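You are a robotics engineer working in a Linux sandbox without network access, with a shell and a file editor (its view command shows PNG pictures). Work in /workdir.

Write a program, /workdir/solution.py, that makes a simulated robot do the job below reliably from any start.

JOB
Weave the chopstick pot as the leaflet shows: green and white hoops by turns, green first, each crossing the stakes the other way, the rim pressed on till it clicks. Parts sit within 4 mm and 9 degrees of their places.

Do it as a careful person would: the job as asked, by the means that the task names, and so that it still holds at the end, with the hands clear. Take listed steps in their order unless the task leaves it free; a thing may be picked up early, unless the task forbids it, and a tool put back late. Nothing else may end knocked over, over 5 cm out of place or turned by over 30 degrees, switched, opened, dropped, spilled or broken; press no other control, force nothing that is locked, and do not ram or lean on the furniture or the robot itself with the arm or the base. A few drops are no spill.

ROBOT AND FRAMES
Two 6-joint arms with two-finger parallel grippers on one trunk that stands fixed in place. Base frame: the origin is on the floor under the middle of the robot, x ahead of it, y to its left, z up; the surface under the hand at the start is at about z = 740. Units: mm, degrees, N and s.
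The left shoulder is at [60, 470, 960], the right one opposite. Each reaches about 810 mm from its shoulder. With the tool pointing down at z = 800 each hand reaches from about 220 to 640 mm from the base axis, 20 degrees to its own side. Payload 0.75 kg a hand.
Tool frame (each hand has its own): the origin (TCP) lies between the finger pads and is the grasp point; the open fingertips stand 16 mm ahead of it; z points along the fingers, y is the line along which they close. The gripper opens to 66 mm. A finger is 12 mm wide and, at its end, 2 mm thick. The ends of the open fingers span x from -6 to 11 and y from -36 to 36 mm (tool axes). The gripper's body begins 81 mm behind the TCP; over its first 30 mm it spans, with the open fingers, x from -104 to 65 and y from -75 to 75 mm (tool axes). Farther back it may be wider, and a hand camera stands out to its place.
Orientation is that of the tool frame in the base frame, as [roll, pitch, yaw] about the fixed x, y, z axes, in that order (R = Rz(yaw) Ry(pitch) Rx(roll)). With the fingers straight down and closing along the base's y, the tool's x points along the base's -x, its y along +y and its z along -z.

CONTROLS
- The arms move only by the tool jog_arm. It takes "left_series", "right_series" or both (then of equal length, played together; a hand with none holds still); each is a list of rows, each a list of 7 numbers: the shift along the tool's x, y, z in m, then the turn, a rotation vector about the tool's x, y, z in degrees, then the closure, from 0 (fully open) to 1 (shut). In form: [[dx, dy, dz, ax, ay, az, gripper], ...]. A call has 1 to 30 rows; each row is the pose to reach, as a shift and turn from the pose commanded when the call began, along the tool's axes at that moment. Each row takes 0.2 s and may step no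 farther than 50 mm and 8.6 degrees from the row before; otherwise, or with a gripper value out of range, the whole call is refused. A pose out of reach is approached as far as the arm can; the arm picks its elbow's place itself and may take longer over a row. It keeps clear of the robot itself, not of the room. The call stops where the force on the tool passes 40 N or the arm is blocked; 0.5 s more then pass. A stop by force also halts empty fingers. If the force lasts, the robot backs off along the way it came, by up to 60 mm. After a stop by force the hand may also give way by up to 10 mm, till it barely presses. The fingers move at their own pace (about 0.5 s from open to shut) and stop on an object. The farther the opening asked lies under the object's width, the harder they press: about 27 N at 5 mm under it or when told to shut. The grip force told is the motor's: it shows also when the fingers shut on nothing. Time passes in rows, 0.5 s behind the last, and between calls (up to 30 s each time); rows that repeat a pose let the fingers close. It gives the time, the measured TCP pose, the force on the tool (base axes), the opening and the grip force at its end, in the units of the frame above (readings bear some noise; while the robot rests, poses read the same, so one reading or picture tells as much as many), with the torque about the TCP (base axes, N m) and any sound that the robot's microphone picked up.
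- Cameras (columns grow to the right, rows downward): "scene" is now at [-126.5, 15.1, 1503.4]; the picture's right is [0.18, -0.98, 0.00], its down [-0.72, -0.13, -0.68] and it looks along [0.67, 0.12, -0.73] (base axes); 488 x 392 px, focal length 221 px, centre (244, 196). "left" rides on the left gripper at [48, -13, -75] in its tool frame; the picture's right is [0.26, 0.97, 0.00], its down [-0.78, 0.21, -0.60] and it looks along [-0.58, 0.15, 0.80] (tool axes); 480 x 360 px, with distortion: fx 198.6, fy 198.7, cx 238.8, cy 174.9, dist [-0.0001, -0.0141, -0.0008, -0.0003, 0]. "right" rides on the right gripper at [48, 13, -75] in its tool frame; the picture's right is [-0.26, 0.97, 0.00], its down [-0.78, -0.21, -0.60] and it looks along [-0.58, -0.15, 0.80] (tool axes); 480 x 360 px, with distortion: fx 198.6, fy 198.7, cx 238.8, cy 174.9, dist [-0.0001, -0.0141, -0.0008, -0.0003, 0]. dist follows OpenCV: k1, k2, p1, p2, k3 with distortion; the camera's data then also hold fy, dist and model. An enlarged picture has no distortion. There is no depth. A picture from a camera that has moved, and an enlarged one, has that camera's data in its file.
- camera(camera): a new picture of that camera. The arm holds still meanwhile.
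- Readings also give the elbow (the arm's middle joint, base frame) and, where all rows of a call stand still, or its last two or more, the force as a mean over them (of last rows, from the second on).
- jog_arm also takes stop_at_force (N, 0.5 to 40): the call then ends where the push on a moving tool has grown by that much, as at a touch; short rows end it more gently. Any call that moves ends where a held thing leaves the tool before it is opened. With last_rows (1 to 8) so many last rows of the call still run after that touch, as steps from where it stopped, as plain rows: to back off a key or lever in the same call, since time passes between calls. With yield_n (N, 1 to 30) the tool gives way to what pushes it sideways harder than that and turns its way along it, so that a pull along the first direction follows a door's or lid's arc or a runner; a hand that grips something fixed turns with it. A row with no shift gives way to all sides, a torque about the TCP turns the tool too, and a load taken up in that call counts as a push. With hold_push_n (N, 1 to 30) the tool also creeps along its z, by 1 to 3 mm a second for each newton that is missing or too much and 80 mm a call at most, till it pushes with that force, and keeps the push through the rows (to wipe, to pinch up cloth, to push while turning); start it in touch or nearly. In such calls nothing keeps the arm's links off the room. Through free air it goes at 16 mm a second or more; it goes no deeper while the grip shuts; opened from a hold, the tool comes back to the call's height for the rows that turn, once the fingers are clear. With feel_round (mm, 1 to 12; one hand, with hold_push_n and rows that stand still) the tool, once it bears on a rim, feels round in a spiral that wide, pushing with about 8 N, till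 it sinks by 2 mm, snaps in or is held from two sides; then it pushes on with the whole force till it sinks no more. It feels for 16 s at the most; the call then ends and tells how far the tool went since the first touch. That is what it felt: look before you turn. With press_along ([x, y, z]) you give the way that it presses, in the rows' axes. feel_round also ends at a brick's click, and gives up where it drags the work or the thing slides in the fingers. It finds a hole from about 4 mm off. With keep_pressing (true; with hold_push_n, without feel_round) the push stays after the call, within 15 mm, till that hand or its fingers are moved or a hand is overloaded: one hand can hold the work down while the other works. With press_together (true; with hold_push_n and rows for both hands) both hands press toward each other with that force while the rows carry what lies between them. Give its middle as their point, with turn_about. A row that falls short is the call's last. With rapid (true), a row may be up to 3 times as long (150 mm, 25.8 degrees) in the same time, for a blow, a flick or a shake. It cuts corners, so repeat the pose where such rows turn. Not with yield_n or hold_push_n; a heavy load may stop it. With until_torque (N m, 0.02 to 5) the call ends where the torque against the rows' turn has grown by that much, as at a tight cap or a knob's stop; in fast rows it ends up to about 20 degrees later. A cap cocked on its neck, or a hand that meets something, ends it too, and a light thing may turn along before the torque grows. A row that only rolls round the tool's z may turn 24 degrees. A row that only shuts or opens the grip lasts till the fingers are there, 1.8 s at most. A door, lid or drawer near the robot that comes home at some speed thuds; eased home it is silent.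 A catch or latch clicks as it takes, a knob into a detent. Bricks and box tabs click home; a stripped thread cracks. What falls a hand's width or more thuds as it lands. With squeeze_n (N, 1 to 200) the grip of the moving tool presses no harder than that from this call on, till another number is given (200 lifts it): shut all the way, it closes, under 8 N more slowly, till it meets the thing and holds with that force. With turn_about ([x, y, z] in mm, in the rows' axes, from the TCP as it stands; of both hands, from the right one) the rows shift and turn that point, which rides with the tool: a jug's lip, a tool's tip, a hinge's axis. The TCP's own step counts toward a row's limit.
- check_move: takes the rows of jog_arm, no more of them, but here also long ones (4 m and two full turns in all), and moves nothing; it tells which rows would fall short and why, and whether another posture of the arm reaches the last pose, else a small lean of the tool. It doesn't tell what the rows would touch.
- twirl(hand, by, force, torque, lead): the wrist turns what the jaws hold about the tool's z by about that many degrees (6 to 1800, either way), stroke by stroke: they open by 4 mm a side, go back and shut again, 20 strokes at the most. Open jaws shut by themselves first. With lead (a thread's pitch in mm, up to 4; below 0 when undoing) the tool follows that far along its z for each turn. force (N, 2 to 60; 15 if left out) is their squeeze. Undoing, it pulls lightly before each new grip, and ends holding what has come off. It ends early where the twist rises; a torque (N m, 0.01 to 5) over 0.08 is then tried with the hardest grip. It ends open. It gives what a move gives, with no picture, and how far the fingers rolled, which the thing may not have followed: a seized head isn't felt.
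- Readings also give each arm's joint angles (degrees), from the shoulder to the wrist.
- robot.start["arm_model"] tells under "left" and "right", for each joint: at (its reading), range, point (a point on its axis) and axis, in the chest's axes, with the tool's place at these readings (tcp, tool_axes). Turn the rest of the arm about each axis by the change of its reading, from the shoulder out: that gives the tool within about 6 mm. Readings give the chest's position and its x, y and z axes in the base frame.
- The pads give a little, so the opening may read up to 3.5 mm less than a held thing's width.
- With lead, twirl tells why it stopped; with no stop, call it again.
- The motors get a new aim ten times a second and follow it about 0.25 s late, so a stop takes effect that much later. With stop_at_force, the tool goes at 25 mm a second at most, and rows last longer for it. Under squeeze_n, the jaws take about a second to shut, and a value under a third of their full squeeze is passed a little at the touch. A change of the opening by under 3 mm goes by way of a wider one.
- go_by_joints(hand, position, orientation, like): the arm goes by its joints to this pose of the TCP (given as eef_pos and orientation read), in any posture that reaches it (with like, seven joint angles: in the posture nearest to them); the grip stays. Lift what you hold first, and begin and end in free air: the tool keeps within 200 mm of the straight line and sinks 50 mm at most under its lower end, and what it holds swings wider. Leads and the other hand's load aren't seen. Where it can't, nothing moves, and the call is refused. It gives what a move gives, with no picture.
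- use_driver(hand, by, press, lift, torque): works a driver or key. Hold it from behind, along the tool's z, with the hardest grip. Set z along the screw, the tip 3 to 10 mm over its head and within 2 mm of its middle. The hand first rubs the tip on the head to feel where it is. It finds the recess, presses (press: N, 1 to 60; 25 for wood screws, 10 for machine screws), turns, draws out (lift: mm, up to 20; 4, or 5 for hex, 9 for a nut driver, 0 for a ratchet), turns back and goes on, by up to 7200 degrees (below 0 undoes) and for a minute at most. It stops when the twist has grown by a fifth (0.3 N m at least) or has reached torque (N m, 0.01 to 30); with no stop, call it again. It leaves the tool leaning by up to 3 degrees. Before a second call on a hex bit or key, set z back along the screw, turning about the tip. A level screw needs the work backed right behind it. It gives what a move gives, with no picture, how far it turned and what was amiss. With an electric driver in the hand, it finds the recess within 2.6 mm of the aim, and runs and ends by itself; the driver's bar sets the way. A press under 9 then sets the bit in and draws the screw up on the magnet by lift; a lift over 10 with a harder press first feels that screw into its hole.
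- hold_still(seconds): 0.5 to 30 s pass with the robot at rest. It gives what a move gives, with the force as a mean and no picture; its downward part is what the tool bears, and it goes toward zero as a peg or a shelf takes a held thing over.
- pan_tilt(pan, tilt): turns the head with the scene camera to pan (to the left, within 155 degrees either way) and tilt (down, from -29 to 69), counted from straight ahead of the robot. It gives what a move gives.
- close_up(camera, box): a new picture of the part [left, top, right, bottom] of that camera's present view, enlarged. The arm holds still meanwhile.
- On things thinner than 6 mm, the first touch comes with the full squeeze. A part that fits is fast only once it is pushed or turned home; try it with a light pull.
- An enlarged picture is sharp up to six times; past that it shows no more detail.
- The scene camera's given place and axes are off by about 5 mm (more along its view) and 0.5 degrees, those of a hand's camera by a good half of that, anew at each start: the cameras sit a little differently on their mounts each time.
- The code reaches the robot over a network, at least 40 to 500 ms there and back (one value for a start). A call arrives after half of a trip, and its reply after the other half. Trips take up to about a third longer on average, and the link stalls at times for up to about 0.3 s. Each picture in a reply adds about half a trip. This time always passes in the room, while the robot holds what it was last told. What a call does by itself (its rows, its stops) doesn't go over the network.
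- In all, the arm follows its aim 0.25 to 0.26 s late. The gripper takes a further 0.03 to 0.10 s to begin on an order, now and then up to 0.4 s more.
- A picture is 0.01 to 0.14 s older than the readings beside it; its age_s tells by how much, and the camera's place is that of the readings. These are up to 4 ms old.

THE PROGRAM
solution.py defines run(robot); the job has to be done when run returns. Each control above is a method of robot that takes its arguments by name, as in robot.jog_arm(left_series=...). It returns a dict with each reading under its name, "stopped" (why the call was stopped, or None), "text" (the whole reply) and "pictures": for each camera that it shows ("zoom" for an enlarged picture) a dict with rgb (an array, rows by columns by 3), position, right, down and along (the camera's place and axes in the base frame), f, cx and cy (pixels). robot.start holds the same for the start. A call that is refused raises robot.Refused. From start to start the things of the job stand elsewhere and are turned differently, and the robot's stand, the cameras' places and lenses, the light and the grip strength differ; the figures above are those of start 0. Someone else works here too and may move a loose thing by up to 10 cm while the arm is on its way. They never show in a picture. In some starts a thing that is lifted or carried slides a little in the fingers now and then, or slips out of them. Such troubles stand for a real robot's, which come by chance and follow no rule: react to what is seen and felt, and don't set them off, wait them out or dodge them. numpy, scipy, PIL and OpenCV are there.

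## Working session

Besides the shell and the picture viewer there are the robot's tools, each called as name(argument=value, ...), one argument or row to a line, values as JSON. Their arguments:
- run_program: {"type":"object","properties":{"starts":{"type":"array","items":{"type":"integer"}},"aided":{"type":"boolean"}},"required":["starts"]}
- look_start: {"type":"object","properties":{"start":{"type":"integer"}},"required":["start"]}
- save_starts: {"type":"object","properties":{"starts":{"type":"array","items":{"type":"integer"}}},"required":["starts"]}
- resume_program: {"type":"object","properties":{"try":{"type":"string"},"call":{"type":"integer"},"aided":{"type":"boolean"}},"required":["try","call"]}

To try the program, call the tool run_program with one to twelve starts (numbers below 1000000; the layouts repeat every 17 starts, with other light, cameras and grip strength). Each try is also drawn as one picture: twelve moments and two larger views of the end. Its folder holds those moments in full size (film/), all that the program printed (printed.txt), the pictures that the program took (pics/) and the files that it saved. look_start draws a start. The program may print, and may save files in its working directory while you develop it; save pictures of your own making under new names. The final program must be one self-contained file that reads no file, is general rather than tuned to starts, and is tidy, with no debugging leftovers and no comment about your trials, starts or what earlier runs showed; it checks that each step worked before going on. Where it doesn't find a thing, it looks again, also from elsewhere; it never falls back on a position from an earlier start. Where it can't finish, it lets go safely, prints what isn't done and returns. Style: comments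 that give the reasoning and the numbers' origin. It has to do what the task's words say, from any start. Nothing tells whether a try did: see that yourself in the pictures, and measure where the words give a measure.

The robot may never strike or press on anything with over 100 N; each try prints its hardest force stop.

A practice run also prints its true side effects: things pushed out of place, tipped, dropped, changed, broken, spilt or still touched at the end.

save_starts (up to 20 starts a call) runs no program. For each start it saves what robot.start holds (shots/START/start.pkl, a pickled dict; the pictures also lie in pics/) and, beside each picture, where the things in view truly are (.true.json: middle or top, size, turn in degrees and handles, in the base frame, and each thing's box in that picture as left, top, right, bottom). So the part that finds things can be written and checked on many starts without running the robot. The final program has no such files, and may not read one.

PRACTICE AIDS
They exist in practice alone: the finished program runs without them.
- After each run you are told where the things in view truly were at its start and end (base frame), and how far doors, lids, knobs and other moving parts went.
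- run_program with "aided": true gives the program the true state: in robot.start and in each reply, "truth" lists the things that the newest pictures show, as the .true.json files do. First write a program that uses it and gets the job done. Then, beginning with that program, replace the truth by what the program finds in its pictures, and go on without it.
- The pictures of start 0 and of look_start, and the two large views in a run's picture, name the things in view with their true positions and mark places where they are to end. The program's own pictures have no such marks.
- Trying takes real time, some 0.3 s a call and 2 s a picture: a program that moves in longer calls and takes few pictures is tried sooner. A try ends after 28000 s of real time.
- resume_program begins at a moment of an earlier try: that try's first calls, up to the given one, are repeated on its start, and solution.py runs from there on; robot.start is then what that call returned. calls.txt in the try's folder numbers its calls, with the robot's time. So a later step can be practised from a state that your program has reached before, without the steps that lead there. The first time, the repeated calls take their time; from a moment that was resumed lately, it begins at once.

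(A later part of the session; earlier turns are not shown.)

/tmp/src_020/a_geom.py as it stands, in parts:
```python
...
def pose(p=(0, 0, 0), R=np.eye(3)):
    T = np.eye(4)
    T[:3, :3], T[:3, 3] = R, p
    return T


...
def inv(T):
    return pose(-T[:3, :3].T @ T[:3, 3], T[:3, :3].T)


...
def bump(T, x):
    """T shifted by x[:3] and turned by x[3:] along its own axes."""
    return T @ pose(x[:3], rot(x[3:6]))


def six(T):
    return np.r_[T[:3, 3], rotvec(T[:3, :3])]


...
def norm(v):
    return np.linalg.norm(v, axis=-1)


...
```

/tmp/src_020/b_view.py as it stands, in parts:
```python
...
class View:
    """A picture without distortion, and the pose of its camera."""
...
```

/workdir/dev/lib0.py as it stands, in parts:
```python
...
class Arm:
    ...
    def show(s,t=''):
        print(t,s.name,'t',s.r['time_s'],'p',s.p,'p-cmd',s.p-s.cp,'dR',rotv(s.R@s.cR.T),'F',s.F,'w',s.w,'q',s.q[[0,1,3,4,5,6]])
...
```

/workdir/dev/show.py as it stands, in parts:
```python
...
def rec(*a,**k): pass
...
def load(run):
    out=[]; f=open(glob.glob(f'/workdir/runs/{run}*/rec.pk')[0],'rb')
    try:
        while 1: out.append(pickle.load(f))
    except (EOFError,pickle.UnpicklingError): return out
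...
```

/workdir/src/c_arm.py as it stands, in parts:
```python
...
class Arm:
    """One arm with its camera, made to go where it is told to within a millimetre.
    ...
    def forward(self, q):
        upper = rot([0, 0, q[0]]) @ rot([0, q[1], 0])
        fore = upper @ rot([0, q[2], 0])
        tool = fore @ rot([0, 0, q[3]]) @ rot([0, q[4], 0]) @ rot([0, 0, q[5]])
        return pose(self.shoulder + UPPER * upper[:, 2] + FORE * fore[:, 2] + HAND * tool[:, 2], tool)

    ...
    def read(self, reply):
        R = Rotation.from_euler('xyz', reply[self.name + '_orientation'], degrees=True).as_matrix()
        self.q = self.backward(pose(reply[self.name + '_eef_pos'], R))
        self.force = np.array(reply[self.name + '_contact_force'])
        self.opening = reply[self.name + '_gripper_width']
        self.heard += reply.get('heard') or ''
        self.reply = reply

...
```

```bash
cd /workdir; sed -n 330,600p src/e_job.py; cat dev/dbg.py dev/rec.py dev/tail.py
```

```text
    def best_stake(self):
        """(slot in the rack, grip, opening). The nearest comes first, so no stake stands in the way out."""
        arm, rack, solids = self.left, self.rack, self.solids(but=self.rack)
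        k = min(rack.filled, key=lambda k: arm.distance(rack.pose @ rack.seat(k)))
        return cheapest([(self.strain(arm, rack.pose @ rack.seat(k) @ G, opening, solids) + opening
                          + self.best_slot(inv(G), opening)[0], k, G, opening)
                         for G, opening in Stake.grips], 'grip a stake')

    def take_stake(self):
        arm, rack = self.left, self.rack
        k, G, opening = self.best_stake()
        top = rack.pose @ rack.seat(k)
        log('take stake', k, 'lean', 180 - tilt(G), opening, arm.joints(top @ G))  #D
        self.use(arm, rack)
        arm.set_jaws(66)
        arm.travel(arm.within(raised(top @ G, 45)))
        self.see(arm, rack)
        top = rack.pose @ rack.seat(k)
        seen = self.see_top(arm, top)
        if seen.share < .5:
            raise Lost('a stake is not seen in the rack')
        top[:2, 3] = seen.pose[:2, 3]
        T = top @ G
        arm.set_jaws(opening)
        arm.move(raised(T, 28), step=15)
        arm.trim(raised(T, 28))
        arm.move(T, step=10)
        hold = inv(arm.tool) @ top
        log('  at', six(G @ hold))  #D
        arm.grip(0)
        # The pads centre it and square it.
        arm.held, arm.hold, arm.release = Stake(), pose((hold - inv(G))[:3, 3] * [1, 0, 1]) @ inv(G), opening
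        rack.filled.remove(k)
        arm.move(raised(T, 35), step=10, free=False)
        log('  lifted', arm.opening)  #D

    def poise(self, goal, point, near):
        """Hovers 7 mm up, so that a point of the held thing will land within near of where goal() has it.

        The gears have play that the readings don't show, so only a picture after the last move counts.
        Returns where it will land.
        """
        arm = self.left
        for _ in range(8):
            arm.trim(goal(), point, near, height=7)
            self.see(arm, self.pot)
            aside, above = arm.miss(goal(), point)
            log('     poised', aside, above)  #D
            if norm(aside) < 1.2 * near and abs(above - 7) < 3:
                return aside
        raise Trouble(f'the {arm.held.name} cannot be brought over its place')

    def plant(self):
        """Sets the held stake into a slot, which takes it from 1.1 mm off at most.

        The stake bends rather than slides, so after a miss it is lifted and aimed anew.
        """
        arm, pot = self.left, self.pot
        cost, k, turn = self.best_slot(arm.hold, arm.release)
        cheapest([(cost,)], 'reach a slot')
        log('plant', k, turn)  #D
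        if self.drift is None:
            # The arm gives outward as it sinks.
            self.drift = -.8 * way(arm.bearing(pot.pose))[:2]

        def goal(height, aside=(0, 0)):
            """The tool's pose with the stake's end that high over the slot's mouth."""
            return pose([*aside, 0]) @ pot.pose @ pot.slots[k] @ level((0, 0), Stake.length + height, turn) @ inv(arm.hold)

        def end():
            return app(arm.tool @ arm.hold, Stake.end) - (pot.pose @ pot.slots[k])[:3, 3]

        self.use(arm, pot)
        # Its end passes 15 mm over the other stakes.
        aloft = goal(pot.tips + 15)
        arm.travel(arm.within(aloft), aloft[2, 3])
        self.check_grip(arm)
        self.see(arm, pot)
        arm.move(*arm.lane(goal(14), aloft[2, 3])[::-1], goal(14))
        self.see_held(arm)
        self.see(arm, pot)
        for _ in range(8):
            point = app(arm.hold, Stake.end)
            aimed = self.poise(lambda: goal(0, -self.drift), point, .7) - self.drift
            arm.sink(point, end()[2] + 8)
            log('   sunk', end(), 'aimed', aimed, 'drift', self.drift, arm.force)  #D
            if end()[2] < -2.5:
                arm.move(goal(2 - pot.depth), step=5, free=False)
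                log('   in', end(), arm.force)  #D
                if end()[2] < -12:
                    break
            self.see(arm, pot)
            if self.see_held(arm):
                # The end lies where the camera's ray through it meets the top of the foot.
                ray = app(arm.tool @ arm.hold, Stake.end) - (arm.tool @ arm.mount)[:3, 3]
                landed = (end() - ray * end()[2] / ray[2])[:2]
                self.drift += .5 * np.clip(landed - aimed - self.drift, -3, 3)
                log('   blocked', end(), 'landed', landed)  #D
            arm.move(goal(12), step=8, free=False)
            self.check_grip(arm)
            self.see_held(arm)
        else:
            raise Trouble('the stake does not find its slot')
        for force in (10, 18):
            arm.press(force)
            log('   pressed', force, end(), arm.force)  #D
        self.let_go(arm)
        pot.filled.add(k)
        self.see(arm, pot)
        if self.see_top(arm, pot.pose @ pot.seat(k)).share < .5:
            log('   NOT SEEN')  #D

    def check_grip(self, arm):
        """Empty jaws read 0; on a stake they read 1 mm or more."""
        if arm.opening < .5:
            arm.held = None
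            raise Lost('the stake is not in the fingers')

    def let_go(self, arm):
        arm.grip(arm.release)
        arm.held = None
        arm.move(arm.within(raised(arm.tool, 40)), step=12, free=False)

    # ---- the rings

    def take_next_ring(self):
        rings = [ring for ring in self.rings if type(ring) is WEAVE[len(self.pot.rings)]]
        cost, G, hold, ring = min(((*self.weaving_grip(ring, ring.pose), ring) for ring in rings), key=lambda option: option[0])
        if cost < np.inf:
            self.take_ring(ring, self.left, G, hold)
        else:
            self.ferry(min(rings, key=lambda ring: self.left.distance(ring.pose)))

    def take_ring(self, ring, arm, G, hold, ferrying=False):
        log('take', ring.name, arm.name, ferrying, 'lean', 180 - tilt(G), arm.joints(ring.pose @ G))  #D
        self.use(arm, ring)
        arm.set_jaws(ring.opening)
        arm.travel(arm.within(raised(ring.pose @ G, 70)))
        self.see(arm, ring)
        arm.move(raised(ring.pose @ G, 18), step=20)
        self.see(arm, ring)
        T = ring.pose @ G
        arm.trim(raised(T, 15))
        arm.move(T, step=8)
        # The pads centre it along their closing axis.
        arm.held, arm.hold = ring, pose((inv(arm.tool) @ T)[:3, 3] * [1, 0, 1]) @ hold
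        log('  at', six(inv(arm.tool) @ T))  #D
        arm.grip(0)
        arm.release, self.ferrying = ring.wall + 8, ferrying
        self.rings.remove(ring)
        arm.move(arm.within(raised(T, 45)), step=15, free=False)
        self.check_ring(arm)

    def check_ring(self, arm):
        """A ring that isn't seen may yet hang askew in the fingers, so they open only at the table."""
        if not self.see_held(arm):
            self.ferrying = True
            raise Trouble(f'the {arm.held.name} is not seen in the fingers')

    def lay_down(self, arm):
        ring = arm.held
        place, = cheapest([self.best_place(arm, ring, arm.hold)], f'lay the {ring.name} down')
        log('lay down', six(place))  #D
        T = place @ inv(arm.hold)
        self.use(arm)
        arm.travel(arm.within(raised(T, 80)))
        view = self.look(arm, app(place, circle(70, -ring.height, 12))); rec('spot', view, T=place)  #D
        arm.move(raised(T, 10), step=20)
        arm.move(T, step=5, free=False)
        log('  down', six(inv(T) @ arm.tool), arm.force)  #D
        ring.pose, ring.errors = level((arm.tool @ arm.hold)[:2, 3], ring.top, heading(place[:3, 0])), {}
        self.rings.append(ring)
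        self.let_go(arm)
        self.see(arm, ring)

    def weave(self):
        """Threads the held ring over the tips of the stakes, which take it from 2.4 mm off at most."""
        arm, pot, ring = self.left, self.pot, self.left.held
        n, solids = len(pot.rings), self.solids(but=pot)

        def goal(gap, turn):
            return pot.pose @ level((0, 0), pot.tips + ring.height + gap, turn) @ inv(arm.hold)

        def gaps():
            """Heights over the tips all round the ring's lower edge."""
            return app(inv(pot.pose) @ arm.tool @ arm.hold, circle(38, -ring.height, 8))[:, 2] - pot.tips

        def offset():  #D
            return six(inv(goal(0, turn) @ arm.hold) @ arm.tool @ arm.hold)  #D

        # Should it fail, the ring is laid down and gripped anew.
        self.ferrying = True
        turn, = cheapest([(self.strain(arm, goal(0, turn), arm.release, solids, lift=25), turn)
                          for turn in range(45 * n, 45 * n + 360, max(ring.period, 30))], 'reach the pot')
        log('weave', n, ring.name, turn, arm.joints(goal(0, turn)), 'side', arm.hold[:3, 3])  #D
        self.use(arm, pot)
        arm.travel(goal(25, turn))
        self.see(arm, pot)
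        for _ in range(4):
            arm.move(goal(14, turn), step=8, free=False)
            self.check_ring(arm)
            self.see(arm, pot)
            point = app(arm.hold, [0, 0, -ring.height])
            self.poise(lambda: goal(0, turn), point, .8)
            log('   poised', offset())  #D
            for depth in (5, 8):
                arm.sink(point, gaps().mean() + depth)
                log('   down', offset(), arm.force)  #D
                self.see(arm, pot)
                seen = self.see_held(arm)
                log('   seen', offset(), gaps().min(), gaps().max())  #D
                # A tip in the way stops the hand, or tilts the ring in the fingers.
                if not seen or gaps().max() < -2.5 or np.ptp(gaps()) > 3.5:
                    break
            if seen and gaps().max() < -2.5 and np.ptp(gaps()) < 4.5:
                break
        else:
            arm.move(goal(14, turn), step=8, free=False)
            raise Trouble(f'the {ring.name} does not go over the stakes')
        if isinstance(ring, Hoop):
            arm.sink(point, max(3, gaps().mean() + 12))
        log('   deep', offset(), arm.force)  #D
        self.let_go(arm)
        pot.rings.append(ring)
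        arm.set_jaws(66)  #D
        arm.travel(arm.vantage(pot.pose @ pose([0, 0, 70]), 240, lean=-20))  #D
        rec('woven', arm.look(pot.around(20)), thing=copy.deepcopy(pot))  #D

    def press_rim(self):
        arm, pot = self.left, self.pot
        self.use(arm, pot)
        arm.set_jaws(66)
        arm.heard = ''
        for force, side in itertools.product((10, 20, 30), (1, -1)):
            top = level(app(pot.pose, [0, 0, pot.tips])[:2], pot.pose[2, 3] + pot.tips + 8, arm.bearing(pot.pose))
            T = grip_at(top @ pose([15 * side, 0, 0]), 0, 0, 0)
            arm.travel(raised(T, 12), 0)
            arm.trim(raised(T, 12))
            view = self.look(arm, app(top, circle(55, 0)))
            seen = Rim().measure(view, top)
            rec('rim', view, T=seen.pose, kind='Rim', share=seen.share); log('  rim', six(inv(top) @ seen.pose), seen.share)  #D
            arm.move(raised(T, -4), step=4, free=False)
            log('  touch', six(inv(T) @ arm.tool), arm.force)  #D
            arm.press(force)
            log('  press', force, side, six(inv(T) @ arm.tool), arm.force, arm.heard)  #D
            arm.move(raised(T, 12), step=6, free=False)
        arm.travel(arm.vantage(pot.pose @ pose([0, 0, 70]), 240, lean=-20))  #D
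        rec('woven', arm.look(pot.around(20)), thing=copy.deepcopy(pot))  #D
        self.clicked = True


def run(robot):
    job = Job(robot)  #F
    job = make(robot)  #D
    troubles = 0
    while not job.clicked and troubles < 5:
        try:
            checkpoint(job)  #D
            job.step()
        except Trouble as trouble:
            log('TROUBLE', trouble)  #D
            print(trouble)
            troubles += 1
            job.surveyed = job.surveyed and not isinstance(trouble, Lost)
            job.busy.recover()
    for arm in job.arms:
        arm.park()
import time, json, pickle
np.set_printoptions(precision=2, suppress=True, linewidth=200)
def draw(v,marks,k=2,col=(0,255,255),im=None):
    if im is None: im=cv2.resize(v.rgb,None,fx=k,fy=k,interpolation=cv2.INTER_CUBIC)
    if len(marks)==0: return im
    uv=v.pixel(marks[:,:3])
    for u,ok in zip(uv,v.shows(uv)):
        if np.isfinite(u).all() and abs(u).max()<5000: cv2.circle(im,tuple(int(a) for a in ((u+.5)*k-.5)*16),14,col if ok else (255,0,255),-1,cv2.LINE_AA,4)
    return im
def save(im,f='/tmp/m.png'): cv2.imwrite(f,np.ascontiguousarray(im[...,::-1]))
def tile(ims,cols):
    ims=list(ims); h=max(i.shape[0] for i in ims); w=max(i.shape[1] for i in ims)
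    ims=[np.pad(i,((0,h-i.shape[0]),(0,w-i.shape[1]),(0,0))) for i in ims]; ims+=[ims[0]*0]*(-len(ims)%cols)
    return np.vstack([np.hstack(ims[i:i+cols]) for i in range(0,len(ims),cols)])
import os, traceback
REC=[]; TRUTH=[None]; CALLS=[0]; NOW=[0.]; STOP_AFTER=None; RESUME=None
_LOG=open('log.txt','w')
def log(*a):
    print('%4d %5.0f'%(CALLS[0],NOW[0]),*[round(float(x),2) if isinstance(x,(float,np.floating)) else x for x in a],file=_LOG,flush=True)
_RECF=open('rec.pk','wb')
def rec(tag,v=None,**k):
    d=dict(tag=tag,call=CALLS[0],**k)
    if v is not None and TRUTH[0] is not None: d['truth']=TRUTH[0]
    if 'thing' in d: d['kind']=type(d['thing']).__name__; t=d.pop('thing'); d['state']=dict(pose=t.pose,filled=getattr(t,'filled',None),rings=[type(r).__name__ for r in getattr(t,'rings',[])])
    if v is not None: d.update(png=cv2.imencode('.png',v.rgb)[1],f=v.f,centre=v.centre,pose=v.pose,q=v.q,tool=v.tool,hidden=cv2.imencode('.png',v.hidden)[1])
    pickle.dump(d,_RECF); _RECF.flush()
def note(arm):
    r=arm.reply; extra={k:v for k,v in r.items() if 'sound' in k or 'hear' in k}
    lines=[l for l in r['text'].split('\n') if not l.startswith(('left_','right_','time_s','chest','head pan','left joints','right joints'))]
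    if r['stopped'] or lines or extra: log('  !!',arm.name,r['stopped'],lines,extra)
class Counted:
    def __init__(s,robot): s._r=robot; s.start=robot.start; s.Refused=robot.Refused
    def __getattr__(s,n):
        f=getattr(s._r,n)
        def g(**k):
            r=f(**k); CALLS[0]+=1; TRUTH[0]=r.get('truth',TRUTH[0]); NOW[0]=r.get('time_s',NOW[0]); return r
        return g
def _pack(x,seen):
    if type(x).__name__=='Counted': return ('robot',)
    if type(x).__name__ in ('Job','Arm','Pot','Rack','Green','White','Rim','Stake'):
        if id(x) in seen: return ('ref',id(x))
        seen.add(id(x)); return ('obj',id(x),type(x).__name__,{k:_pack(v,seen) for k,v in x.__dict__.items() if k!='reply'})
    if type(x) in (list,tuple): return ('seq',type(x).__name__,[_pack(v,seen) for v in x])
    return ('val',x)
def _unpack(p,robot,objs):
    if p[0]=='robot': return robot
    if p[0]=='ref': return objs[p[1]]
    if p[0]=='obj':
        o=objs[p[1]]=object.__new__(globals()[p[2]])
        for k,v in p[3].items(): setattr(o,k,_unpack(v,robot,objs))
        return o
    if p[0]=='seq': return {'list':list,'tuple':tuple}[p[1]](_unpack(v,robot,objs) for v in p[2])
    return p[1]
class Enough(Exception): pass
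def checkpoint(job):
    os.makedirs('cp',exist_ok=True); pickle.dump(_pack(job,set()),open('cp/%d.pkl'%CALLS[0],'wb')); log('--- step')
    if TRUTH[0] is not None: pickle.dump(dict(tag='truth',call=CALLS[0],truth=TRUTH[0]),_RECF); _RECF.flush()
    if STOP_AFTER and STOP_AFTER(job): raise Enough
def make(robot):
    robot=Counted(robot)
    if robot.start['time_s']<1: return Job(robot)
    def when(r): return float([l for l in open('/workdir/runs/%s/calls.txt'%r[0]) if l.split()[0]==str(r[1])][0].split()[1])
    r=min(RESUME,key=lambda r:abs(when(r)-robot.start['time_s']))
    CALLS[0]=r[1]; job=_unpack(pickle.load(open('/workdir/runs/%s/cp/%d.pkl'%r,'rb')),robot,{})
    for arm in job.arms: arm.reply=robot.start; arm.__dict__.setdefault('heard','')
    fresh=Job.__new__(Job); Arm_=globals()['Arm']; globals()['Arm']=lambda *a:None; fresh.__init__(None); globals()['Arm']=Arm_
    for k,v in fresh.__dict__.items(): job.__dict__.setdefault(k,v)
    log('resumed',r)
    return job
_run=run
def run(robot):
    try: _run(robot)
    except Enough: pass
    except Exception: log(traceback.format_exc()); print(traceback.format_exc()[-600:])
    print('calls',CALLS[0],'time',NOW[0])
```

```bash
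cd /workdir; awk '$1>=52 && $1<=84' runs/021_start8/log.txt | cut -c1-210 | head -70; cat dev/show.py
```

```text
  52   146   at [ 0.12 -0.21 -0.14 -0.05  0.21  0.01]
  54   149   lifted 1.4
  54   149 --- step
  54   149 plant 7 0
  57   158     see left foot [395.8  153.35 765.95   0.03   0.12  15.13] moved [ 2.9  -2.34 -1.26  0.13  0.18  0.26] 0.89 [-0.4   0.59 -0.86 -3.51  1.15  6.52]
  60   162     held stake [-0.76  1.23 -0.05 -0.32 -0.14  0.02] 0.96 1.4
  61   162     see left foot [396.13 153.33 765.95  -0.04   0.1   15.31] moved [ 0.3  -0.21  0.02 -0.09 -0.    0.18] 0.84 [-0.41  0.59 -0.85 -3.49  1.15  6.51]
  62   166       trim [-0.01 -0.04] -2.22 [ 0.05  0.23  0.05 -0.08 -0.04 -0.01]
  63   168       trim [0.8  0.02] -1.24 [ 0.01  0.17 -0.04  0.08 -0.05  0.02]
  64   171       trim [-0.8  -0.17] 0.77 [-0.11 -0.26  0.29  0.06 -0.17 -0.2 ]
  65   173       trim [-0.5  -0.32] -1.81 [ 0.02  0.34 -0.22 -0.12  0.22 -0.13]
  66   173     see left foot [396.21 153.42 765.95  -0.01   0.1   15.29] moved [ 0.01  0.12 -0.18  0.06  0.01 -0.02] 0.85 [-0.4   0.56 -0.84 -3.5   1.14  6.51]
  66   173      poised [ 1.45 -1.1 ] 5.3
  67   176       trim [-0.07  0.57] 0.27 [ 0.01 -0.08  0.08  0.05  0.01  0.11]
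  68   176     see left foot [396.56 153.28 765.94  -0.04   0.13  15.31] moved [ 0.32 -0.27  0.11 -0.04  0.03  0.02] 0.83 [-0.4   0.58 -0.85 -3.49  1.15  6.5 ]
  68   176      poised [ 1.86 -0.09] 6.93
  69   179       trim [0.57 0.34] 0.17 [ 0.08  0.04 -0.09  0.    0.06  0.11]
  70   179     see left foot [396.38 153.29 765.96  -0.01   0.12  15.29] moved [-0.2   0.14  0.08  0.03 -0.01 -0.01] 0.83 [-0.4   0.6  -0.86 -3.49  1.14  6.51]
  70   179      poised [ 2.65 -0.49] 7.08
  71   183       trim [-0.27  0.03] -0.12 [-0.07 -0.01  0.05  0.08 -0.   -0.17]
  72   183     see left foot [396.22 153.21 765.96   0.01   0.08  15.29] moved [-0.11 -0.01 -0.05  0.03 -0.05 -0.  ] 0.84 [-0.4   0.59 -0.86 -3.51  1.14  6.51]
  72   183      poised [ 1.73 -0.84] 6.74
  73   186       trim [-0.49  0.29] -0.55 [ 0.09  0.1  -0.06 -0.15  0.15  0.04]
  74   186     see left foot [396.34 153.3  765.96   0.02   0.09  15.29] moved [ 0.08  0.06 -0.12  0.02  0.02 -0.01] 0.84 [-0.4   0.57 -0.85 -3.5   1.14  6.51]
  74   186      poised [ 1.52 -0.36] 6.39
  75   189       trim [-0.23 -0.39] 1.17 [-0.04 -0.25  0.21 -0.01 -0.18  0.17]
  76   189     see left foot [396.15 153.23 765.96   0.01   0.14  15.3 ] moved [-0.25  0.    0.18 -0.02  0.05  0.01] 0.83 [-0.4   0.6  -0.87 -3.5   1.13  6.51]
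  76   189      poised [ 1.84 -1.12] 7.89
  77   192       trim [-0.75  0.42] -0.88 [-0.    0.13 -0.04 -0.03  0.18  0.13]
  78   195       trim [ 0.04 -0.28] -1.0 [-0.05  0.12 -0.    0.04 -0.03 -0.04]
  79   195     see left foot [396.32 153.59 765.95   0.01   0.14  15.32] moved [ 0.22  0.29 -0.19  0.02  0.01  0.01] 0.84 [-0.39  0.57 -0.85 -3.5   1.13  6.51]
  79   195      poised [ 1.62 -1.12] 6.08
  80   198       trim [ 1.17 -0.38] 0.49 [-0.01  0.09 -0.24  0.11  0.03 -0.09]
  81   200       trim [ 1.43 -0.65] 1.4 [ 0.07 -0.13 -0.04 -0.02 -0.2  -0.09]
  82   203       trim [-0.56 -0.32] -0.28 [-0.03 -0.03  0.11 -0.06 -0.05  0.11]
  83   203     see left foot [396.4  153.54 765.95  -0.04   0.1   15.29] moved [ 0.25 -0.19  0.14 -0.09 -0.05 -0.01] 0.84 [-0.41  0.59 -0.85 -3.49  1.15  6.51]
  83   203      poised [ 1.59 -0.82] 6.48
  83   203 TROUBLE the stake cannot be brought over its place
import sys,glob
def log(*a): pass
def rec(*a,**k): pass
def note(*a): pass
for f in ('a_geom','b_view','c_arm','d_parts','e_job'): exec(open(f'/workdir/src/{f}.py').read())
exec(open('/workdir/dev/dbg.py').read())
def load(run):
    out=[]; f=open(glob.glob(f'/workdir/runs/{run}*/rec.pk')[0],'rb')
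    try:
        while 1: out.append(pickle.load(f))
    except (EOFError,pickle.UnpicklingError): return out
def mk(d):
    R=d['pose'][:3,:3]; rgb=d['rgb'] if 'rgb' in d else cv2.imdecode(d['png'],-1)
    v=View(dict(rgb=rgb,f=d['f'],cx=d['centre'][0]+.5,cy=d['centre'][1]+.5,position=d['pose'][:3,3],right=R[:,0],down=R[:,1],along=R[:,2]))
    v.hidden=cv2.imdecode(d['hidden'],-1) if 'png' in d else np.unpackbits(d['hidden'])[:v.hidden.size].reshape(v.hidden.shape).copy(); v.q=d.get('q'); v.tool=d.get('tool'); return v
def thing_of(d):
    K=globals()[d['kind']]; t=K()
    if 'state' in d:
        t.pose=d['state']['pose']
        if d['state']['filled'] is not None: t.filled=d['state']['filled']
        if K is Pot: t.rings=[globals()[r]() for r in d['state']['rings']]
    return t
def label(im,t): cv2.putText(im,str(t),(4,16),0,.5,(255,255,0),1,cv2.LINE_AA); return im
def pic(d,k=1,marks=True):
    v=mk(d); im=cv2.resize(v.rgb,None,fx=k,fy=k,interpolation=cv2.INTER_CUBIC); T=d.get('T')
    if marks and T is not None:
        if 'm' in d: draw(v,moved(T,d['m']),k,im=im)
        elif d.get('kind')=='Stake': draw(v,moved(T,Stake.shape.outline(T,v)[::2]),k,im=im)
        elif 'kind' in d:
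            for vv,mo,_ in thing_of(d).model(v,T): draw(vv,moved(T,mo(T,vv)),k,im=im)
    return label(im,'%s %s %s %.2f'%(d['call'],d['tag'],d.get('kind',''),d.get('share',0)))
if __name__=='__main__' and len(sys.argv)>2:
    R=load(sys.argv[1]); sel=eval('lambda d,c,t,k:'+sys.argv[2]); a=sys.argv[3:]+[None]*3
    ds=[d for d in R if sel(d,d['call'],d['tag'],d.get('kind'))]; print(len(ds))
    save(tile([pic(d,float(a[1] or 1),a[2]!='0') for d in ds[:16]],int(a[0] or 4)))
```

```bash
cd /workdir; cat > /tmp/a.py <<'E'
exec(open('/workdir/dev/show.py').read().split("if __name__")[0])
for s in (1,2,4,5,6,8,9,10,11,12,13,16):
    R=load('021_start%d/'%s) if 0 else None
    f=open('/workdir/runs/021_start%d/rec.pk'%s,'rb'); R=[]
    try:
        while 1: R.append(pickle.load(f))
    except Exception: pass
    D=[]
    for a,b in zip(R,R[1:]):
        if a['tag']=='mv' and a['kind']=='trim' and b['tag']=='see' and b['call']==a['call']+1 and a['arm']=='left': D.append(b['q']-a['q'])
    D=np.array(D); print(s,len(D),D.mean(0),D.std(0))
E
python3 /tmp/a.py; python3 - <<'E'
import pickle,glob
for s in (8,16,1):
    f=glob.glob('/workdir/shots/%d/start.pkl'%s)
    if f:
        d=pickle.load(open(f[0],'rb')); p=d['pictures']['left']; print(s,d['left_eef_pos'],d['left_orientation'],{k:v for k,v in p.items() if k!='rgb'})
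E
```

```text
1 31 [ 0.06 -0.02  0.02  0.03  0.02  0.01] [0.05 0.04 0.08 0.04 0.06 0.06]
2 50 [ 0.01 -0.15  0.27  0.11 -0.15 -0.07] [0.03 0.08 0.16 0.05 0.11 0.05]
4 45 [ 0.06 -0.13  0.19 -0.09 -0.15  0.12] [0.08 0.12 0.21 0.11 0.13 0.13]
5 19 [-0.01  0.16 -0.26  0.01  0.16 -0.05] [0.05 0.15 0.25 0.04 0.15 0.06]
6 18 [ 0.02 -0.13  0.22 -0.02 -0.13  0.09] [0.03 0.1  0.18 0.03 0.1  0.05]
8 40 [ 0.01  0.09 -0.13  0.16 -0.21 -0.  ] [0.02 0.04 0.07 0.03 0.06 0.04]
9 12 [-0.02 -0.03  0.09  0.02 -0.01 -0.02] [0.05 0.12 0.24 0.06 0.1  0.07]
10 18 [ 0.05 -0.04  0.08 -0.03 -0.06  0.11] [0.03 0.06 0.1  0.03 0.06 0.04]
11 42 [-0.01  0.01 -0.02 -0.02 -0.05  0.02] [0.04 0.1  0.19 0.08 0.06 0.04]
12 44 [ 0.09  0.03 -0.03 -0.03  0.07  0.04] [0.05 0.07 0.11 0.04 0.08 0.07]
13 19 [ 0.08  0.03 -0.07 -0.09  0.11  0.14] [0.07 0.1  0.18 0.07 0.16 0.08]
16 53 [-0.11  0.11 -0.16  0.02  0.01 -0.11] [0.05 0.05 0.09 0.03 0.07 0.06]
8 [345.5, 235.1, 1058.3] [179.7, -0.5, 179.9] {'position': array([ 298.5,  221.5, 1132.7]), 'right': array([-0.2558,  0.9667,  0.0045]), 'down': array([0.7798, 0.2035, 0.5921]), 'along': array([ 0.5715,  0.155 , -0.8059]), 'f': 198.6, 'cx': 238.8, 'cy': 174.9, 'fy': 198.7, 'dist': array([-0.0001, -0.0141, -0.0008, -0.0003,  0.    ]), 'model': 'radial', 'age_s': 0.037}
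16 [309.0, 174.2, 1082.7] [179.5, -0.4, 179.9] {'position': array([ 260.6,  160.3, 1156.9]), 'right': array([-0.2562,  0.9666,  0.0096]), 'down': array([0.7794, 0.2007, 0.5936]), 'along': array([ 0.5718,  0.1595, -0.8047]), 'f': 198.6, 'cx': 238.8, 'cy': 174.9, 'fy': 198.7, 'dist': array([-0.0001, -0.0141, -0.0008, -0.0003,  0.    ]), 'model': 'radial', 'age_s': 0.014}
1 [340.2, 98.7, 1019.0] [179.3, -0.5, 180.0] {'position': array([ 293.3,   85. , 1093.2]), 'right': array([-0.2551,  0.9668,  0.0133]), 'down': array([0.7807, 0.1978, 0.5927]), 'along': array([ 0.5704,  0.1616, -0.8053]), 'f': 198.6, 'cx': 238.8, 'cy': 174.9, 'fy': 198.7, 'dist': array([-0.0001, -0.0141, -0.0008, -0.0003,  0.    ]), 'model': 'radial', 'age_s': 0.027}
```

```bash
cd /workdir; cat >> dev/show.py <<'E'
E
python3 - <<'E'
s=open('/workdir/dev/show.py').read()
s=s.replace("f=open(glob.glob(f'/workdir/runs/{run}*/rec.pk')[0],'rb')","f=open((glob.glob(f'/workdir/runs/{run}/rec.pk')+glob.glob(f'/workdir/runs/{run}*/rec.pk'))[0],'rb')")
open('/workdir/dev/show.py','w').write(s)
E
cat > /tmp/a.py <<'E'
exec(open('/workdir/dev/show.py').read().split("if __name__")[0])
arm=Arm.__new__(Arm); arm.shoulder=np.array([60,470,960.])
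for s in (1,2,4,5,6,8,9,10,11,12,13,16):
    R=load('021_start%d'%s); D=[]
    for a,b in zip(R,R[1:]):
        if a['tag']=='mv' and a['kind']=='trim' and b['tag']=='see' and b['call']==a['call']+1 and a['arm']=='left': D.append(six(inv(arm.forward(a['q']))@arm.forward(b['q'])))
    D=np.array(D); 
    st=pickle.load(open('/workdir/shots/%d/start.pkl'%s,'rb')); p=st['pictures']['left']
    T=pose(st['left_eef_pos'],Rotation.from_euler('xyz',st['left_orientation'],degrees=True).as_matrix())
    print(s,len(D),D.mean(0),D.std(0), six(inv(T)@View(p).pose@inv(pose(-D.mean(0)[:3]*0))), six(bump(np.eye(4),D.mean(0))@inv(T)@View(p).pose))
E
python3 /tmp/a.py; ls runs/021_start8 runs/021_start8/pics | head -20; grep -n close_up runs/021_start8/calls.txt | head -3
```

```text
1 31 [ 0.51  0.43 -0.09 -0.04  0.03 -0.03] [0.29 0.28 0.2  0.03 0.03 0.03] [ 47.55 -12.8  -73.95 -31.14 -24.04  72.46] [ 48.   -12.44 -74.05 -31.16 -23.99  72.45]
2 50 [ 0.66 -0.13  0.01 -0.08  0.06 -0.05] [0.36 0.26 0.17 0.04 0.06 0.03] [ 47.99 -12.3  -74.11 -31.17 -24.03  72.41] [ 48.56 -12.58 -74.12 -31.21 -23.91  72.39]
4 45 [ 0.38 -0.3  -0.12  0.02 -0.14  0.03] [0.42 0.27 0.17 0.04 0.08 0.03] [ 47.79 -12.03 -73.88 -31.03 -23.86  72.35] [ 48.36 -12.28 -73.88 -31.11 -24.    72.35]
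5 19 [-0.25  0.42  0.14  0.04  0.06 -0.03] [0.34 0.31 0.36 0.06 0.06 0.03] [ 48.35 -13.41 -74.02 -31.24 -23.95  72.45] [ 48.02 -12.97 -73.94 -31.17 -23.92  72.42]
6 18 [ 0.19 -0.45  0.01 -0.   -0.02  0.06] [0.32 0.49 0.16 0.04 0.04 0.03] [ 48.36 -12.11 -73.98 -31.18 -23.97  72.35] [ 48.6  -12.51 -73.95 -31.19 -24.01  72.4 ]
8 40 [ 0.14  1.36  0.16 -0.28  0.07  0.03] [0.18 0.16 0.16 0.03 0.03 0.03] [ 47.62 -13.29 -74.06 -31.13 -24.13  72.29] [ 47.68 -12.27 -73.89 -31.32 -23.91  72.41]
9 12 [-0.02 -0.54  0.12  0.02  0.06  0.01] [0.29 0.39 0.19 0.03 0.05 0.02] [ 48.63 -12.11 -74.11 -31.22 -23.98  72.43] [ 48.52 -12.61 -74.04 -31.16 -23.95  72.46]
10 18 [ 0.07  0.1   0.03  0.03 -0.03  0.05] [0.41 0.27 0.14 0.03 0.04 0.03] [ 48.19 -12.44 -73.98 -31.17 -23.91  72.31] [ 48.31 -12.25 -73.93 -31.16 -23.97  72.34]
11 42 [ 0.16  0.69  0.02 -0.09  0.01  0.03] [0.65 0.31 0.17 0.06 0.09 0.03] [ 47.96 -13.61 -74.   -31.08 -24.09  72.36] [ 48.12 -13.01 -73.96 -31.14 -24.04  72.42]
12 44 [ 0.48  0.48  0.02  0.06  0.03 -0.06] [0.33 0.24 0.14 0.05 0.04 0.03] [ 47.55 -12.9  -74.05 -31.19 -23.92  72.46] [ 47.98 -12.38 -74.07 -31.13 -23.92  72.4 ]
13 19 [ 0.49  0.18 -0.03  0.13  0.    0.04] [0.32 0.27 0.18 0.07 0.05 0.03] [ 47.42 -12.85 -73.88 -31.22 -23.84  72.46] [ 47.92 -12.46 -73.93 -31.1  -23.93  72.46]
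16 53 [-1.05  0.05  0.12 -0.04 -0.    0.  ] [0.35 0.23 0.16 0.04 0.03 0.03] [ 48.89 -13.34 -73.98 -31.18 -24.    72.31] [ 47.84 -13.35 -73.85 -31.22 -23.97  72.32]
runs/021_start8:
calls.txt
cp
film
film.png
log.txt
pics
printed.txt
rec.pk
solution.py

runs/021_start8/pics:
000_left.json
000_left.png
000_right.json
000_right.png
000_scene.json
000_scene.png
006_zoom.json
006_zoom.png
5:5 9.2 s close_up
6:6 9.6 s close_up
8:8 15.8 s close_up
```

```bash
cd /workdir; for s in 1 4 6 10 12 13 2 9; do echo "== $s"; grep -B3 "TROUBLE the foot" runs/021_start$s/log.txt | cut -c1-150 | grep -v '^--$'| awk '/TROUBLE|step|weave|plant|see left foot/' | sed 's/moved.*\] \(0\.[0-9]*\) \[.*/share \1/' | head -14; done
```

```text
== 1
 478  1041 TROUBLE the foot is not where it was
== 4
 522  1052 TROUBLE the foot is not where it was
 551  1124 --- step
 551  1124 weave 2 green hoop 360 [-42.97  33.99  74.04  -2.82  70.99 -23.16] side [ 20.85 -34.03   8.69]
 554  1131 TROUBLE the foot is not where it was
 599  1234 TROUBLE the foot is not where it was
 711  1486     see left foot [363.01 136.18 766.04  -0.05  -0.09  23.6 ] share 0.73
 714  1491 TROUBLE the foot is not where it was
== 6
 436   879 --- step
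 436   879 weave 4 green hoop 450 [-22.95  45.9   53.48   2.66  78.72  16.25] side [ 20.25 -32.97  11.  ]
 439   887 TROUBLE the foot is not where it was
== 10
 402   783 TROUBLE the foot is not where it was
 457   900 weave 4 green hoop 360 [-29.48  40.72  62.99  -0.47  76.12   1.32] side [-14.84 -34.23   8.65]
 459   906     see left foot [477.02 194.05 766.21  -0.26   0.12  14.52] share 0.76
 463   908 TROUBLE the foot is not where it was
 496   981     see left foot [478.25 193.77 766.05  -0.18   0.11  14.8 ] share 0.76
 499   987 TROUBLE the foot is not where it was
 539  1073 TROUBLE the foot is not where it was
== 12
 237   455     see left foot [453.66 150.55 769.32   4.62  -2.99   7.68] share 0.86
 240   458 TROUBLE the foot is not where it was
 682  1308 TROUBLE the foot is not where it was
== 13
 452   857 weave 4 green hoop 360 [-47.28  48.04  50.46   2.94  79.86  13.55] side [ 19.99 -34.35   8.52]
 455   866     see left foot [376.46  83.2  765.67  -0.35  -0.33 -19.93] share 0.66
 459   868 TROUBLE the foot is not where it was
== 2
  37   106 --- step
  42   119 TROUBLE the foot is not where it was
 582  1175 TROUBLE the foot is not where it was
== 9
 315   711 --- step
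 315   711 plant 2 0
 318   716 TROUBLE the foot is not where it was
```

```bash
cd /workdir; python3 dev/show.py 021_start1 't in ("see","refind") and 470<c<480' 2 2
```

```text
3
```

View /tmp/m.png

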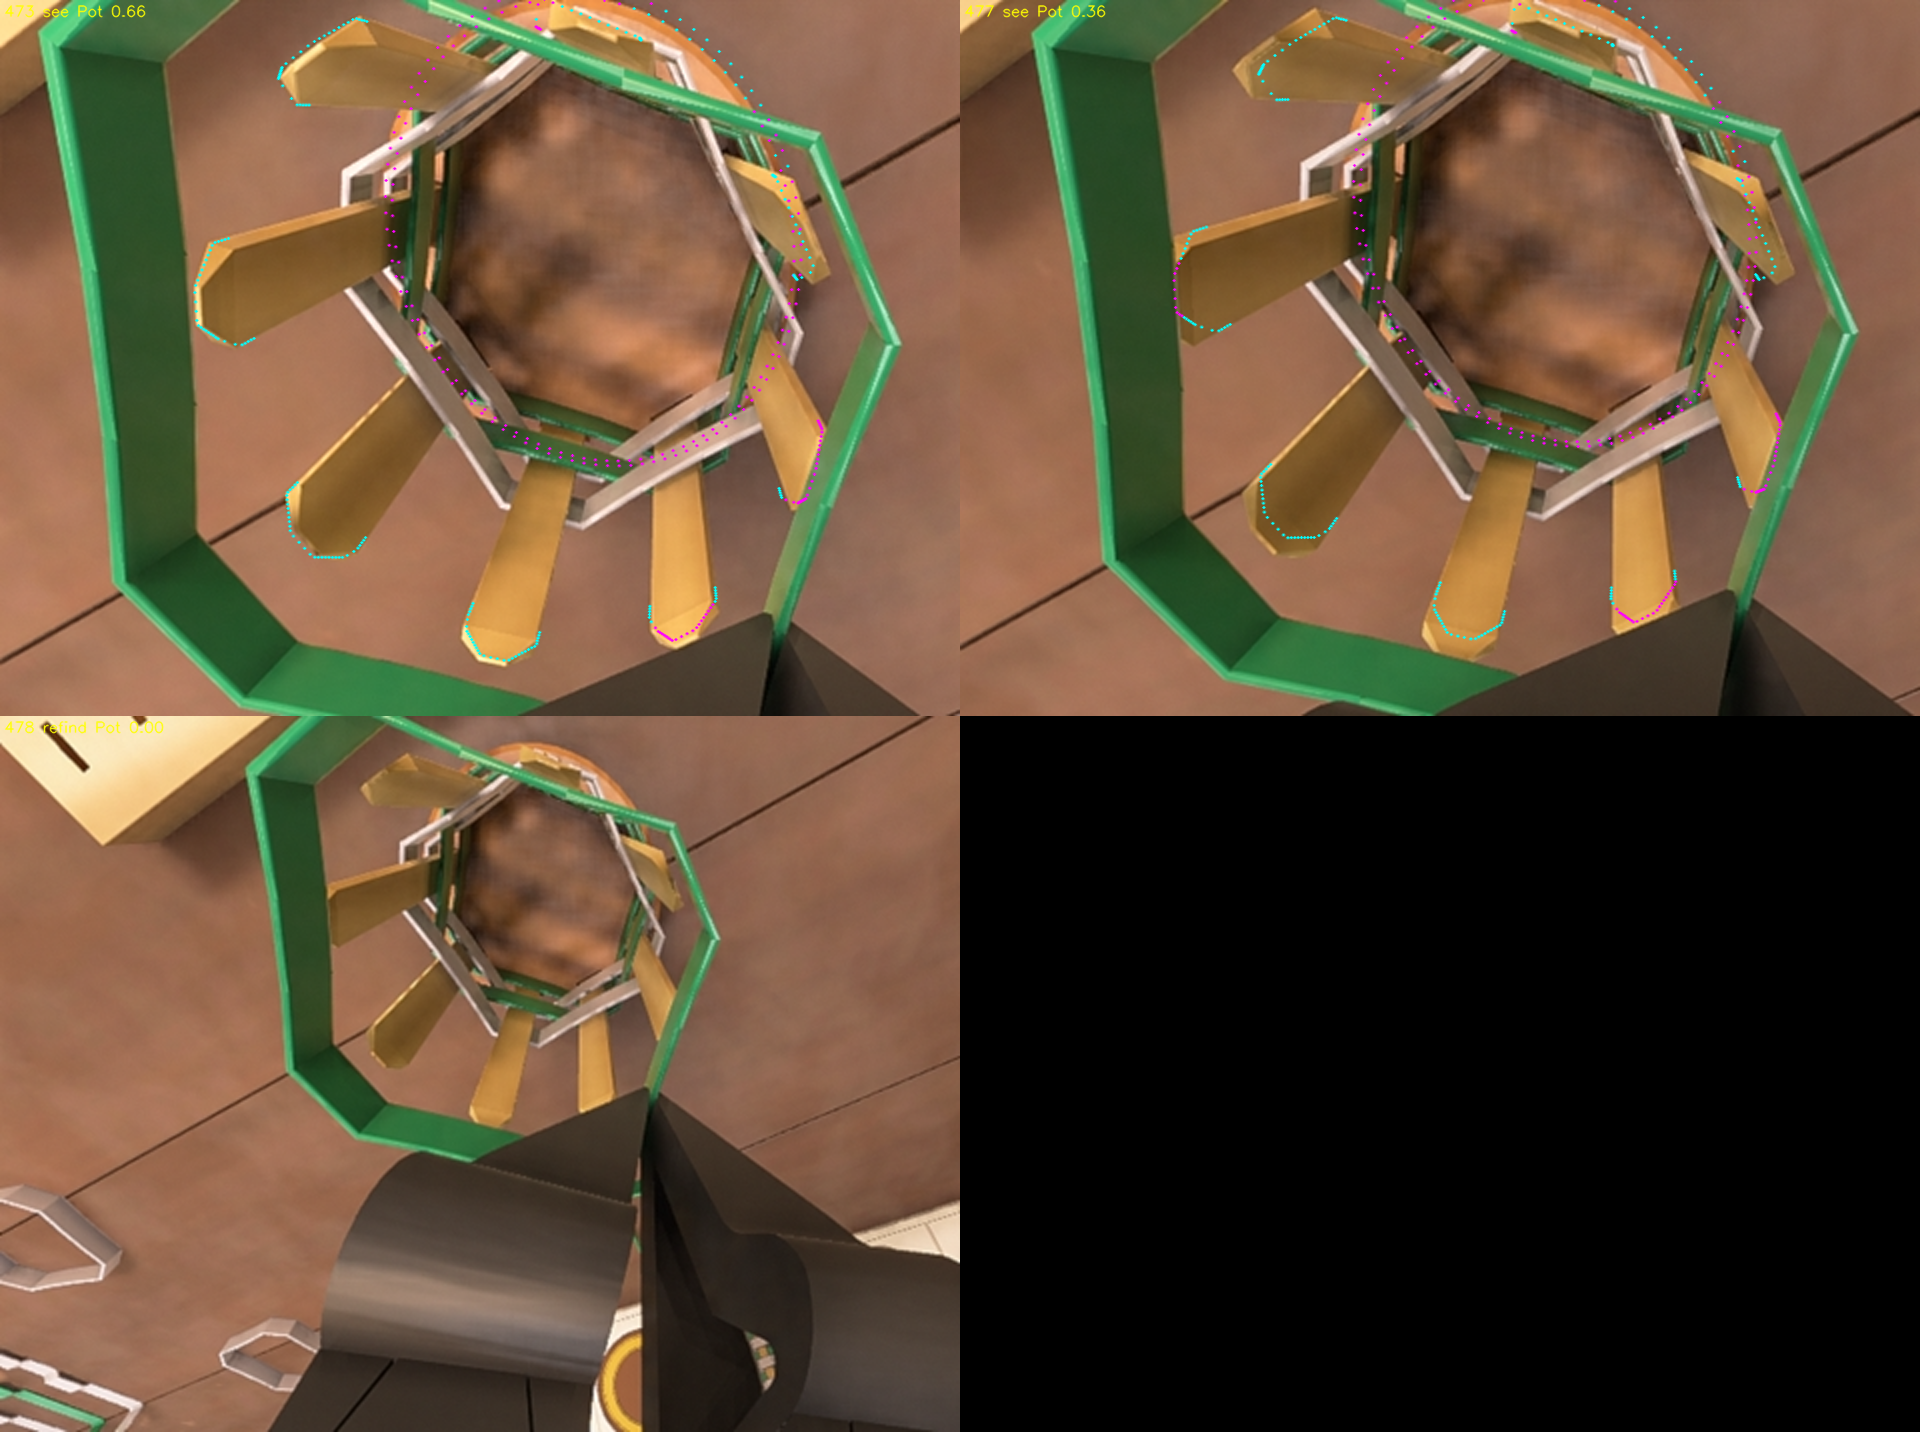

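```bash
cd /workdir; cat > dev/moves.py <<'E'
exec(open('/workdir/dev/show.py').read().split("if __name__")[0])
for run in sys.argv[1:]:
    R=load(run); last={}; print('==',run)
    for d in R:
        if 'truth' not in d: continue
        t=d['truth']; t=t if isinstance(t,list) else sum([v for v in t.values()],[])
        for o in t:
            n=o['name']; p=np.array(o.get('middle',o.get('top')),float)
            if n in last and norm(p-last[n][1])>6 and p[2]<790 and last[n][1][2]<790 and 'stake' not in n: print('  ',n,last[n][0],last[n][1],'->',d['call'],p)
            last[n]=d['call'],p
E
python3 - <<'E'
exec(open('/workdir/dev/show.py').read().split("if __name__")[0])
R=load('021_start1'); d=[d for d in R if 'truth' in d][30]; print(type(d['truth']), str(d['truth'])[:700])
E
```

```text
<class 'list'> [{'name': 'wooden pot foot', 'centre': [404.0, 104.0, 753.0], 'size': [100.0, 100.0, 26.0], 'yaw': 45.0, 'tilt': 0, 'foot_top_z': [740.0, 766.0]}, {'name': 'bamboo stake', 'centre': [431.0, 78.0, 819.0], 'size': [3.0, 11.0, 151.0], 'yaw': -45.0, 'tilt': 1, 'foot_top_z': [744.0, 895.0]}, {'name': 'bamboo stake', 'centre': [294.0, 170.0, 821.0], 'size': [3.0, 11.0, 151.0], 'yaw': -89.0, 'tilt': 1, 'foot_top_z': [746.0, 897.0]}, {'name': 'bamboo stake', 'centre': [295.0, 138.0, 821.0], 'size': [3.0, 11.0, 151.0], 'yaw': -89.0, 'tilt': 1, 'foot_top_z': [746.0, 897.0]}, {'name': 'bamboo stake', 'centre': [295.0, 114.0, 821.0], 'size': [3.0, 11.0, 151.0], 'yaw': -89.0, 'tilt': 2, 'foot_top_z': [74
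```

```bash
cd /workdir; cat > dev/moves.py <<'E'
exec(open('/workdir/dev/show.py').read().split("if __name__")[0])
for run in sys.argv[1:]:
    R=load(run); known=[]; print('==',run); names=set()
    for d in R:
        for o in d.get('truth',[]):
            n=o['name']; p=np.array(o['centre'],float); names.add(n)
            if 'stake' in n and 'rack' not in n: continue
            if p[2]>765: continue
            if not any(m==n and norm(p-q)<7 for m,q in known):
                if d['call']>25: print('  ',d['call'],n,p,o['yaw'],o['tilt'],'nearest old %.0f'%min([norm(p-q) for m,q in known if m==n]+[999]))
                known.append((n,p))
E
python3 dev/moves.py $(cd runs; ls -d 021*) | grep -v "old 999"
```

```text
== 021_start1
   50 wooden pot foot [406. 103. 753.] 45.0 0 nearest old 87
   247 wooden pot foot [402. 109. 753.] 46.0 0 nearest old 7
   415 strap hoop [386. -13. 747.] -27.0 0 nearest old 152
== 021_start10
   69 wooden pot foot [484. 186. 753.] 104.0 0 nearest old 27
   423 strap hoop [440. 473. 747.] -137.0 0 nearest old 60
   482 strap hoop [365. 352. 747.] -153.0 0 nearest old 91
   520 strap hoop [394. 382. 747.] -152.0 0 nearest old 42
== 021_start11
   41 strap hoop [521. 353. 747.] 69.0 0 nearest old 58
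   78 strap hoop [445.  92. 747.] -32.0 0 nearest old 123
   90 wooden pot foot [527. 211. 753.] -118.0 0 nearest old 161
   109 strap hoop [548.  46. 747.] -18.0 0 nearest old 113
   119 wooden pot foot [493. 226. 753.] -117.0 0 nearest old 37
== 021_start12
   50 wooden pot foot [439. 137. 753.] 3.0 0 nearest old 137
   233 wooden pot foot [440. 143. 760.] 5.0 7 nearest old 9
   242 wooden pot foot [489. 215. 758.] 12.0 6 nearest old 87
   242 strap hoop [619. 260. 747.] 59.0 0 nearest old 73
   244 wooden pot foot [488. 197. 753.] -4.0 0 nearest old 19
   563 strap hoop [340. -74. 747.] 54.0 0 nearest old 46
== 021_start13
   50 wooden pot foot [388.  90. 753.] -154.0 0 nearest old 119
   327 strap hoop [295. 242. 747.] 44.0 0 nearest old 16
   398 strap hoop [343. -44. 747.] 65.0 0 nearest old 112
== 021_start16
== 021_start2
   41 wooden pot foot [393.  40. 753.] -173.0 0 nearest old 65
   64 wooden pot foot [369.  64. 753.] -175.0 0 nearest old 34
== 021_start4
   165 wooden pot foot [365. 120. 753.] -24.0 0 nearest old 8
   423 wooden pot foot [361. 127. 753.] -23.0 0 nearest old 8
   541 strap hoop [363. 348. 747.] 110.0 0 nearest old 117
   573 strap hoop [378. 392. 747.] 118.0 0 nearest old 46
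   668 strap hoop [377. -11. 747.] -116.0 0 nearest old 38
== 021_start5
   56 strap hoop [321. 172. 747.] -128.0 0 nearest old 116
   67 wooden pot foot [531. 283. 753.] -51.0 0 nearest old 171
   330 wooden pot foot [524. 286. 753.] -47.0 0 nearest old 8
== 021_start6
   53 wooden pot foot [511. 263. 753.] -179.0 0 nearest old 126
   391 strap hoop [410.  13. 747.] -124.0 0 nearest old 102
== 021_start8
== 021_start9
   43 strap hoop [460. 147. 747.] -68.0 0 nearest old 72
   78 strap hoop [437. 346. 747.] -81.0 0 nearest old 113
   90 wooden pot foot [457. 160. 753.] -77.0 0 nearest old 153
   276 wooden pot foot [451. 165. 753.] -75.0 0 nearest old 8
```

```bash
cd /workdir; awk '$1>=212 && $1<=243' runs/021_start12/log.txt | grep -v trim | cut -c1-170 | head -50
```

```text
 212   418     see left foot [452.76 156.39 765.99  -0.25   0.5    6.05] moved [ 0.04  0.52 -0.11 -0.23  0.28  0.08] 0.95 [ 0.33  0.41 -0.27  4.94 -1.15 -4.99]
 215   422     held stake [-0.12  0.57  0.02  0.07 -0.04 -0.85] 1.0 1.3
 216   422     see left foot [453.03 156.2  766.    -0.08   0.25   5.97] moved [ 0.22 -0.14  0.02  0.16 -0.25 -0.08] 0.93 [ 0.32  0.41 -0.27  4.93 -1.16 -4.99]
 222   434     see left foot [452.93 156.24 766.    -0.11   0.32   5.98] moved [-0.18  0.1   0.06 -0.04  0.1   0.02] 0.92 [ 0.31  0.42 -0.28  4.96 -1.18 -5.  ]
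 222   434      poised [ 1.93 -0.6 ] 9.63
 226   442     see left foot [452.89 156.22 766.01  -0.08   0.27   5.96] moved [ 0.03 -0.04  0.06  0.03 -0.06 -0.02] 0.93 [ 0.32  0.43 -0.27  4.95 -1.17 -5.  ]
 226   442      poised [0.4  0.36] 7.53
 227   444    sunk [ 0.13  0.17 -2.3 ] aimed [-0.47  1.19] drift [ 0.87 -0.84] [0.  0.  7.2]
 228   444     see left foot [453.02 156.09 765.95  -0.14   0.26   6.01] moved [-0.01 -0.12 -0.44 -0.04  0.01  0.04] 0.9 [ 0.33  0.39 -0.29  4.94 -1.15 -4.99]
 230   444     held stake [ 0.38 -1.41  0.07  0.77  0.3  -0.49] 0.93 1.3
 230   444    blocked [-3.05  2.67 -6.78] landed [-4.18  3.22]
 233   447     held stake [ 0.04 -0.58  0.04  0.1  -0.41 -0.25] 0.93 1.3
 237   455     see left foot [453.66 150.55 769.32   4.62  -2.99   7.68] moved [ 4.21 -3.14  6.09  5.23 -4.5   1.81] 0.86 [ 0.59  0.67 -0.07  3.75 -1.3  -4.34]
 237   455      poised [0.37 0.01] -4.98
 240   458 TROUBLE the foot is not where it was
 242   463 rise left [-0.    0.37  0.74  0.14 -0.12  0.02]
 242   463 --- step
```

```bash
cd /workdir; python3 dev/show.py 021_start12 't!="mv" and t!="truth" and 222<c<243' 4 1
```

```text
9
```

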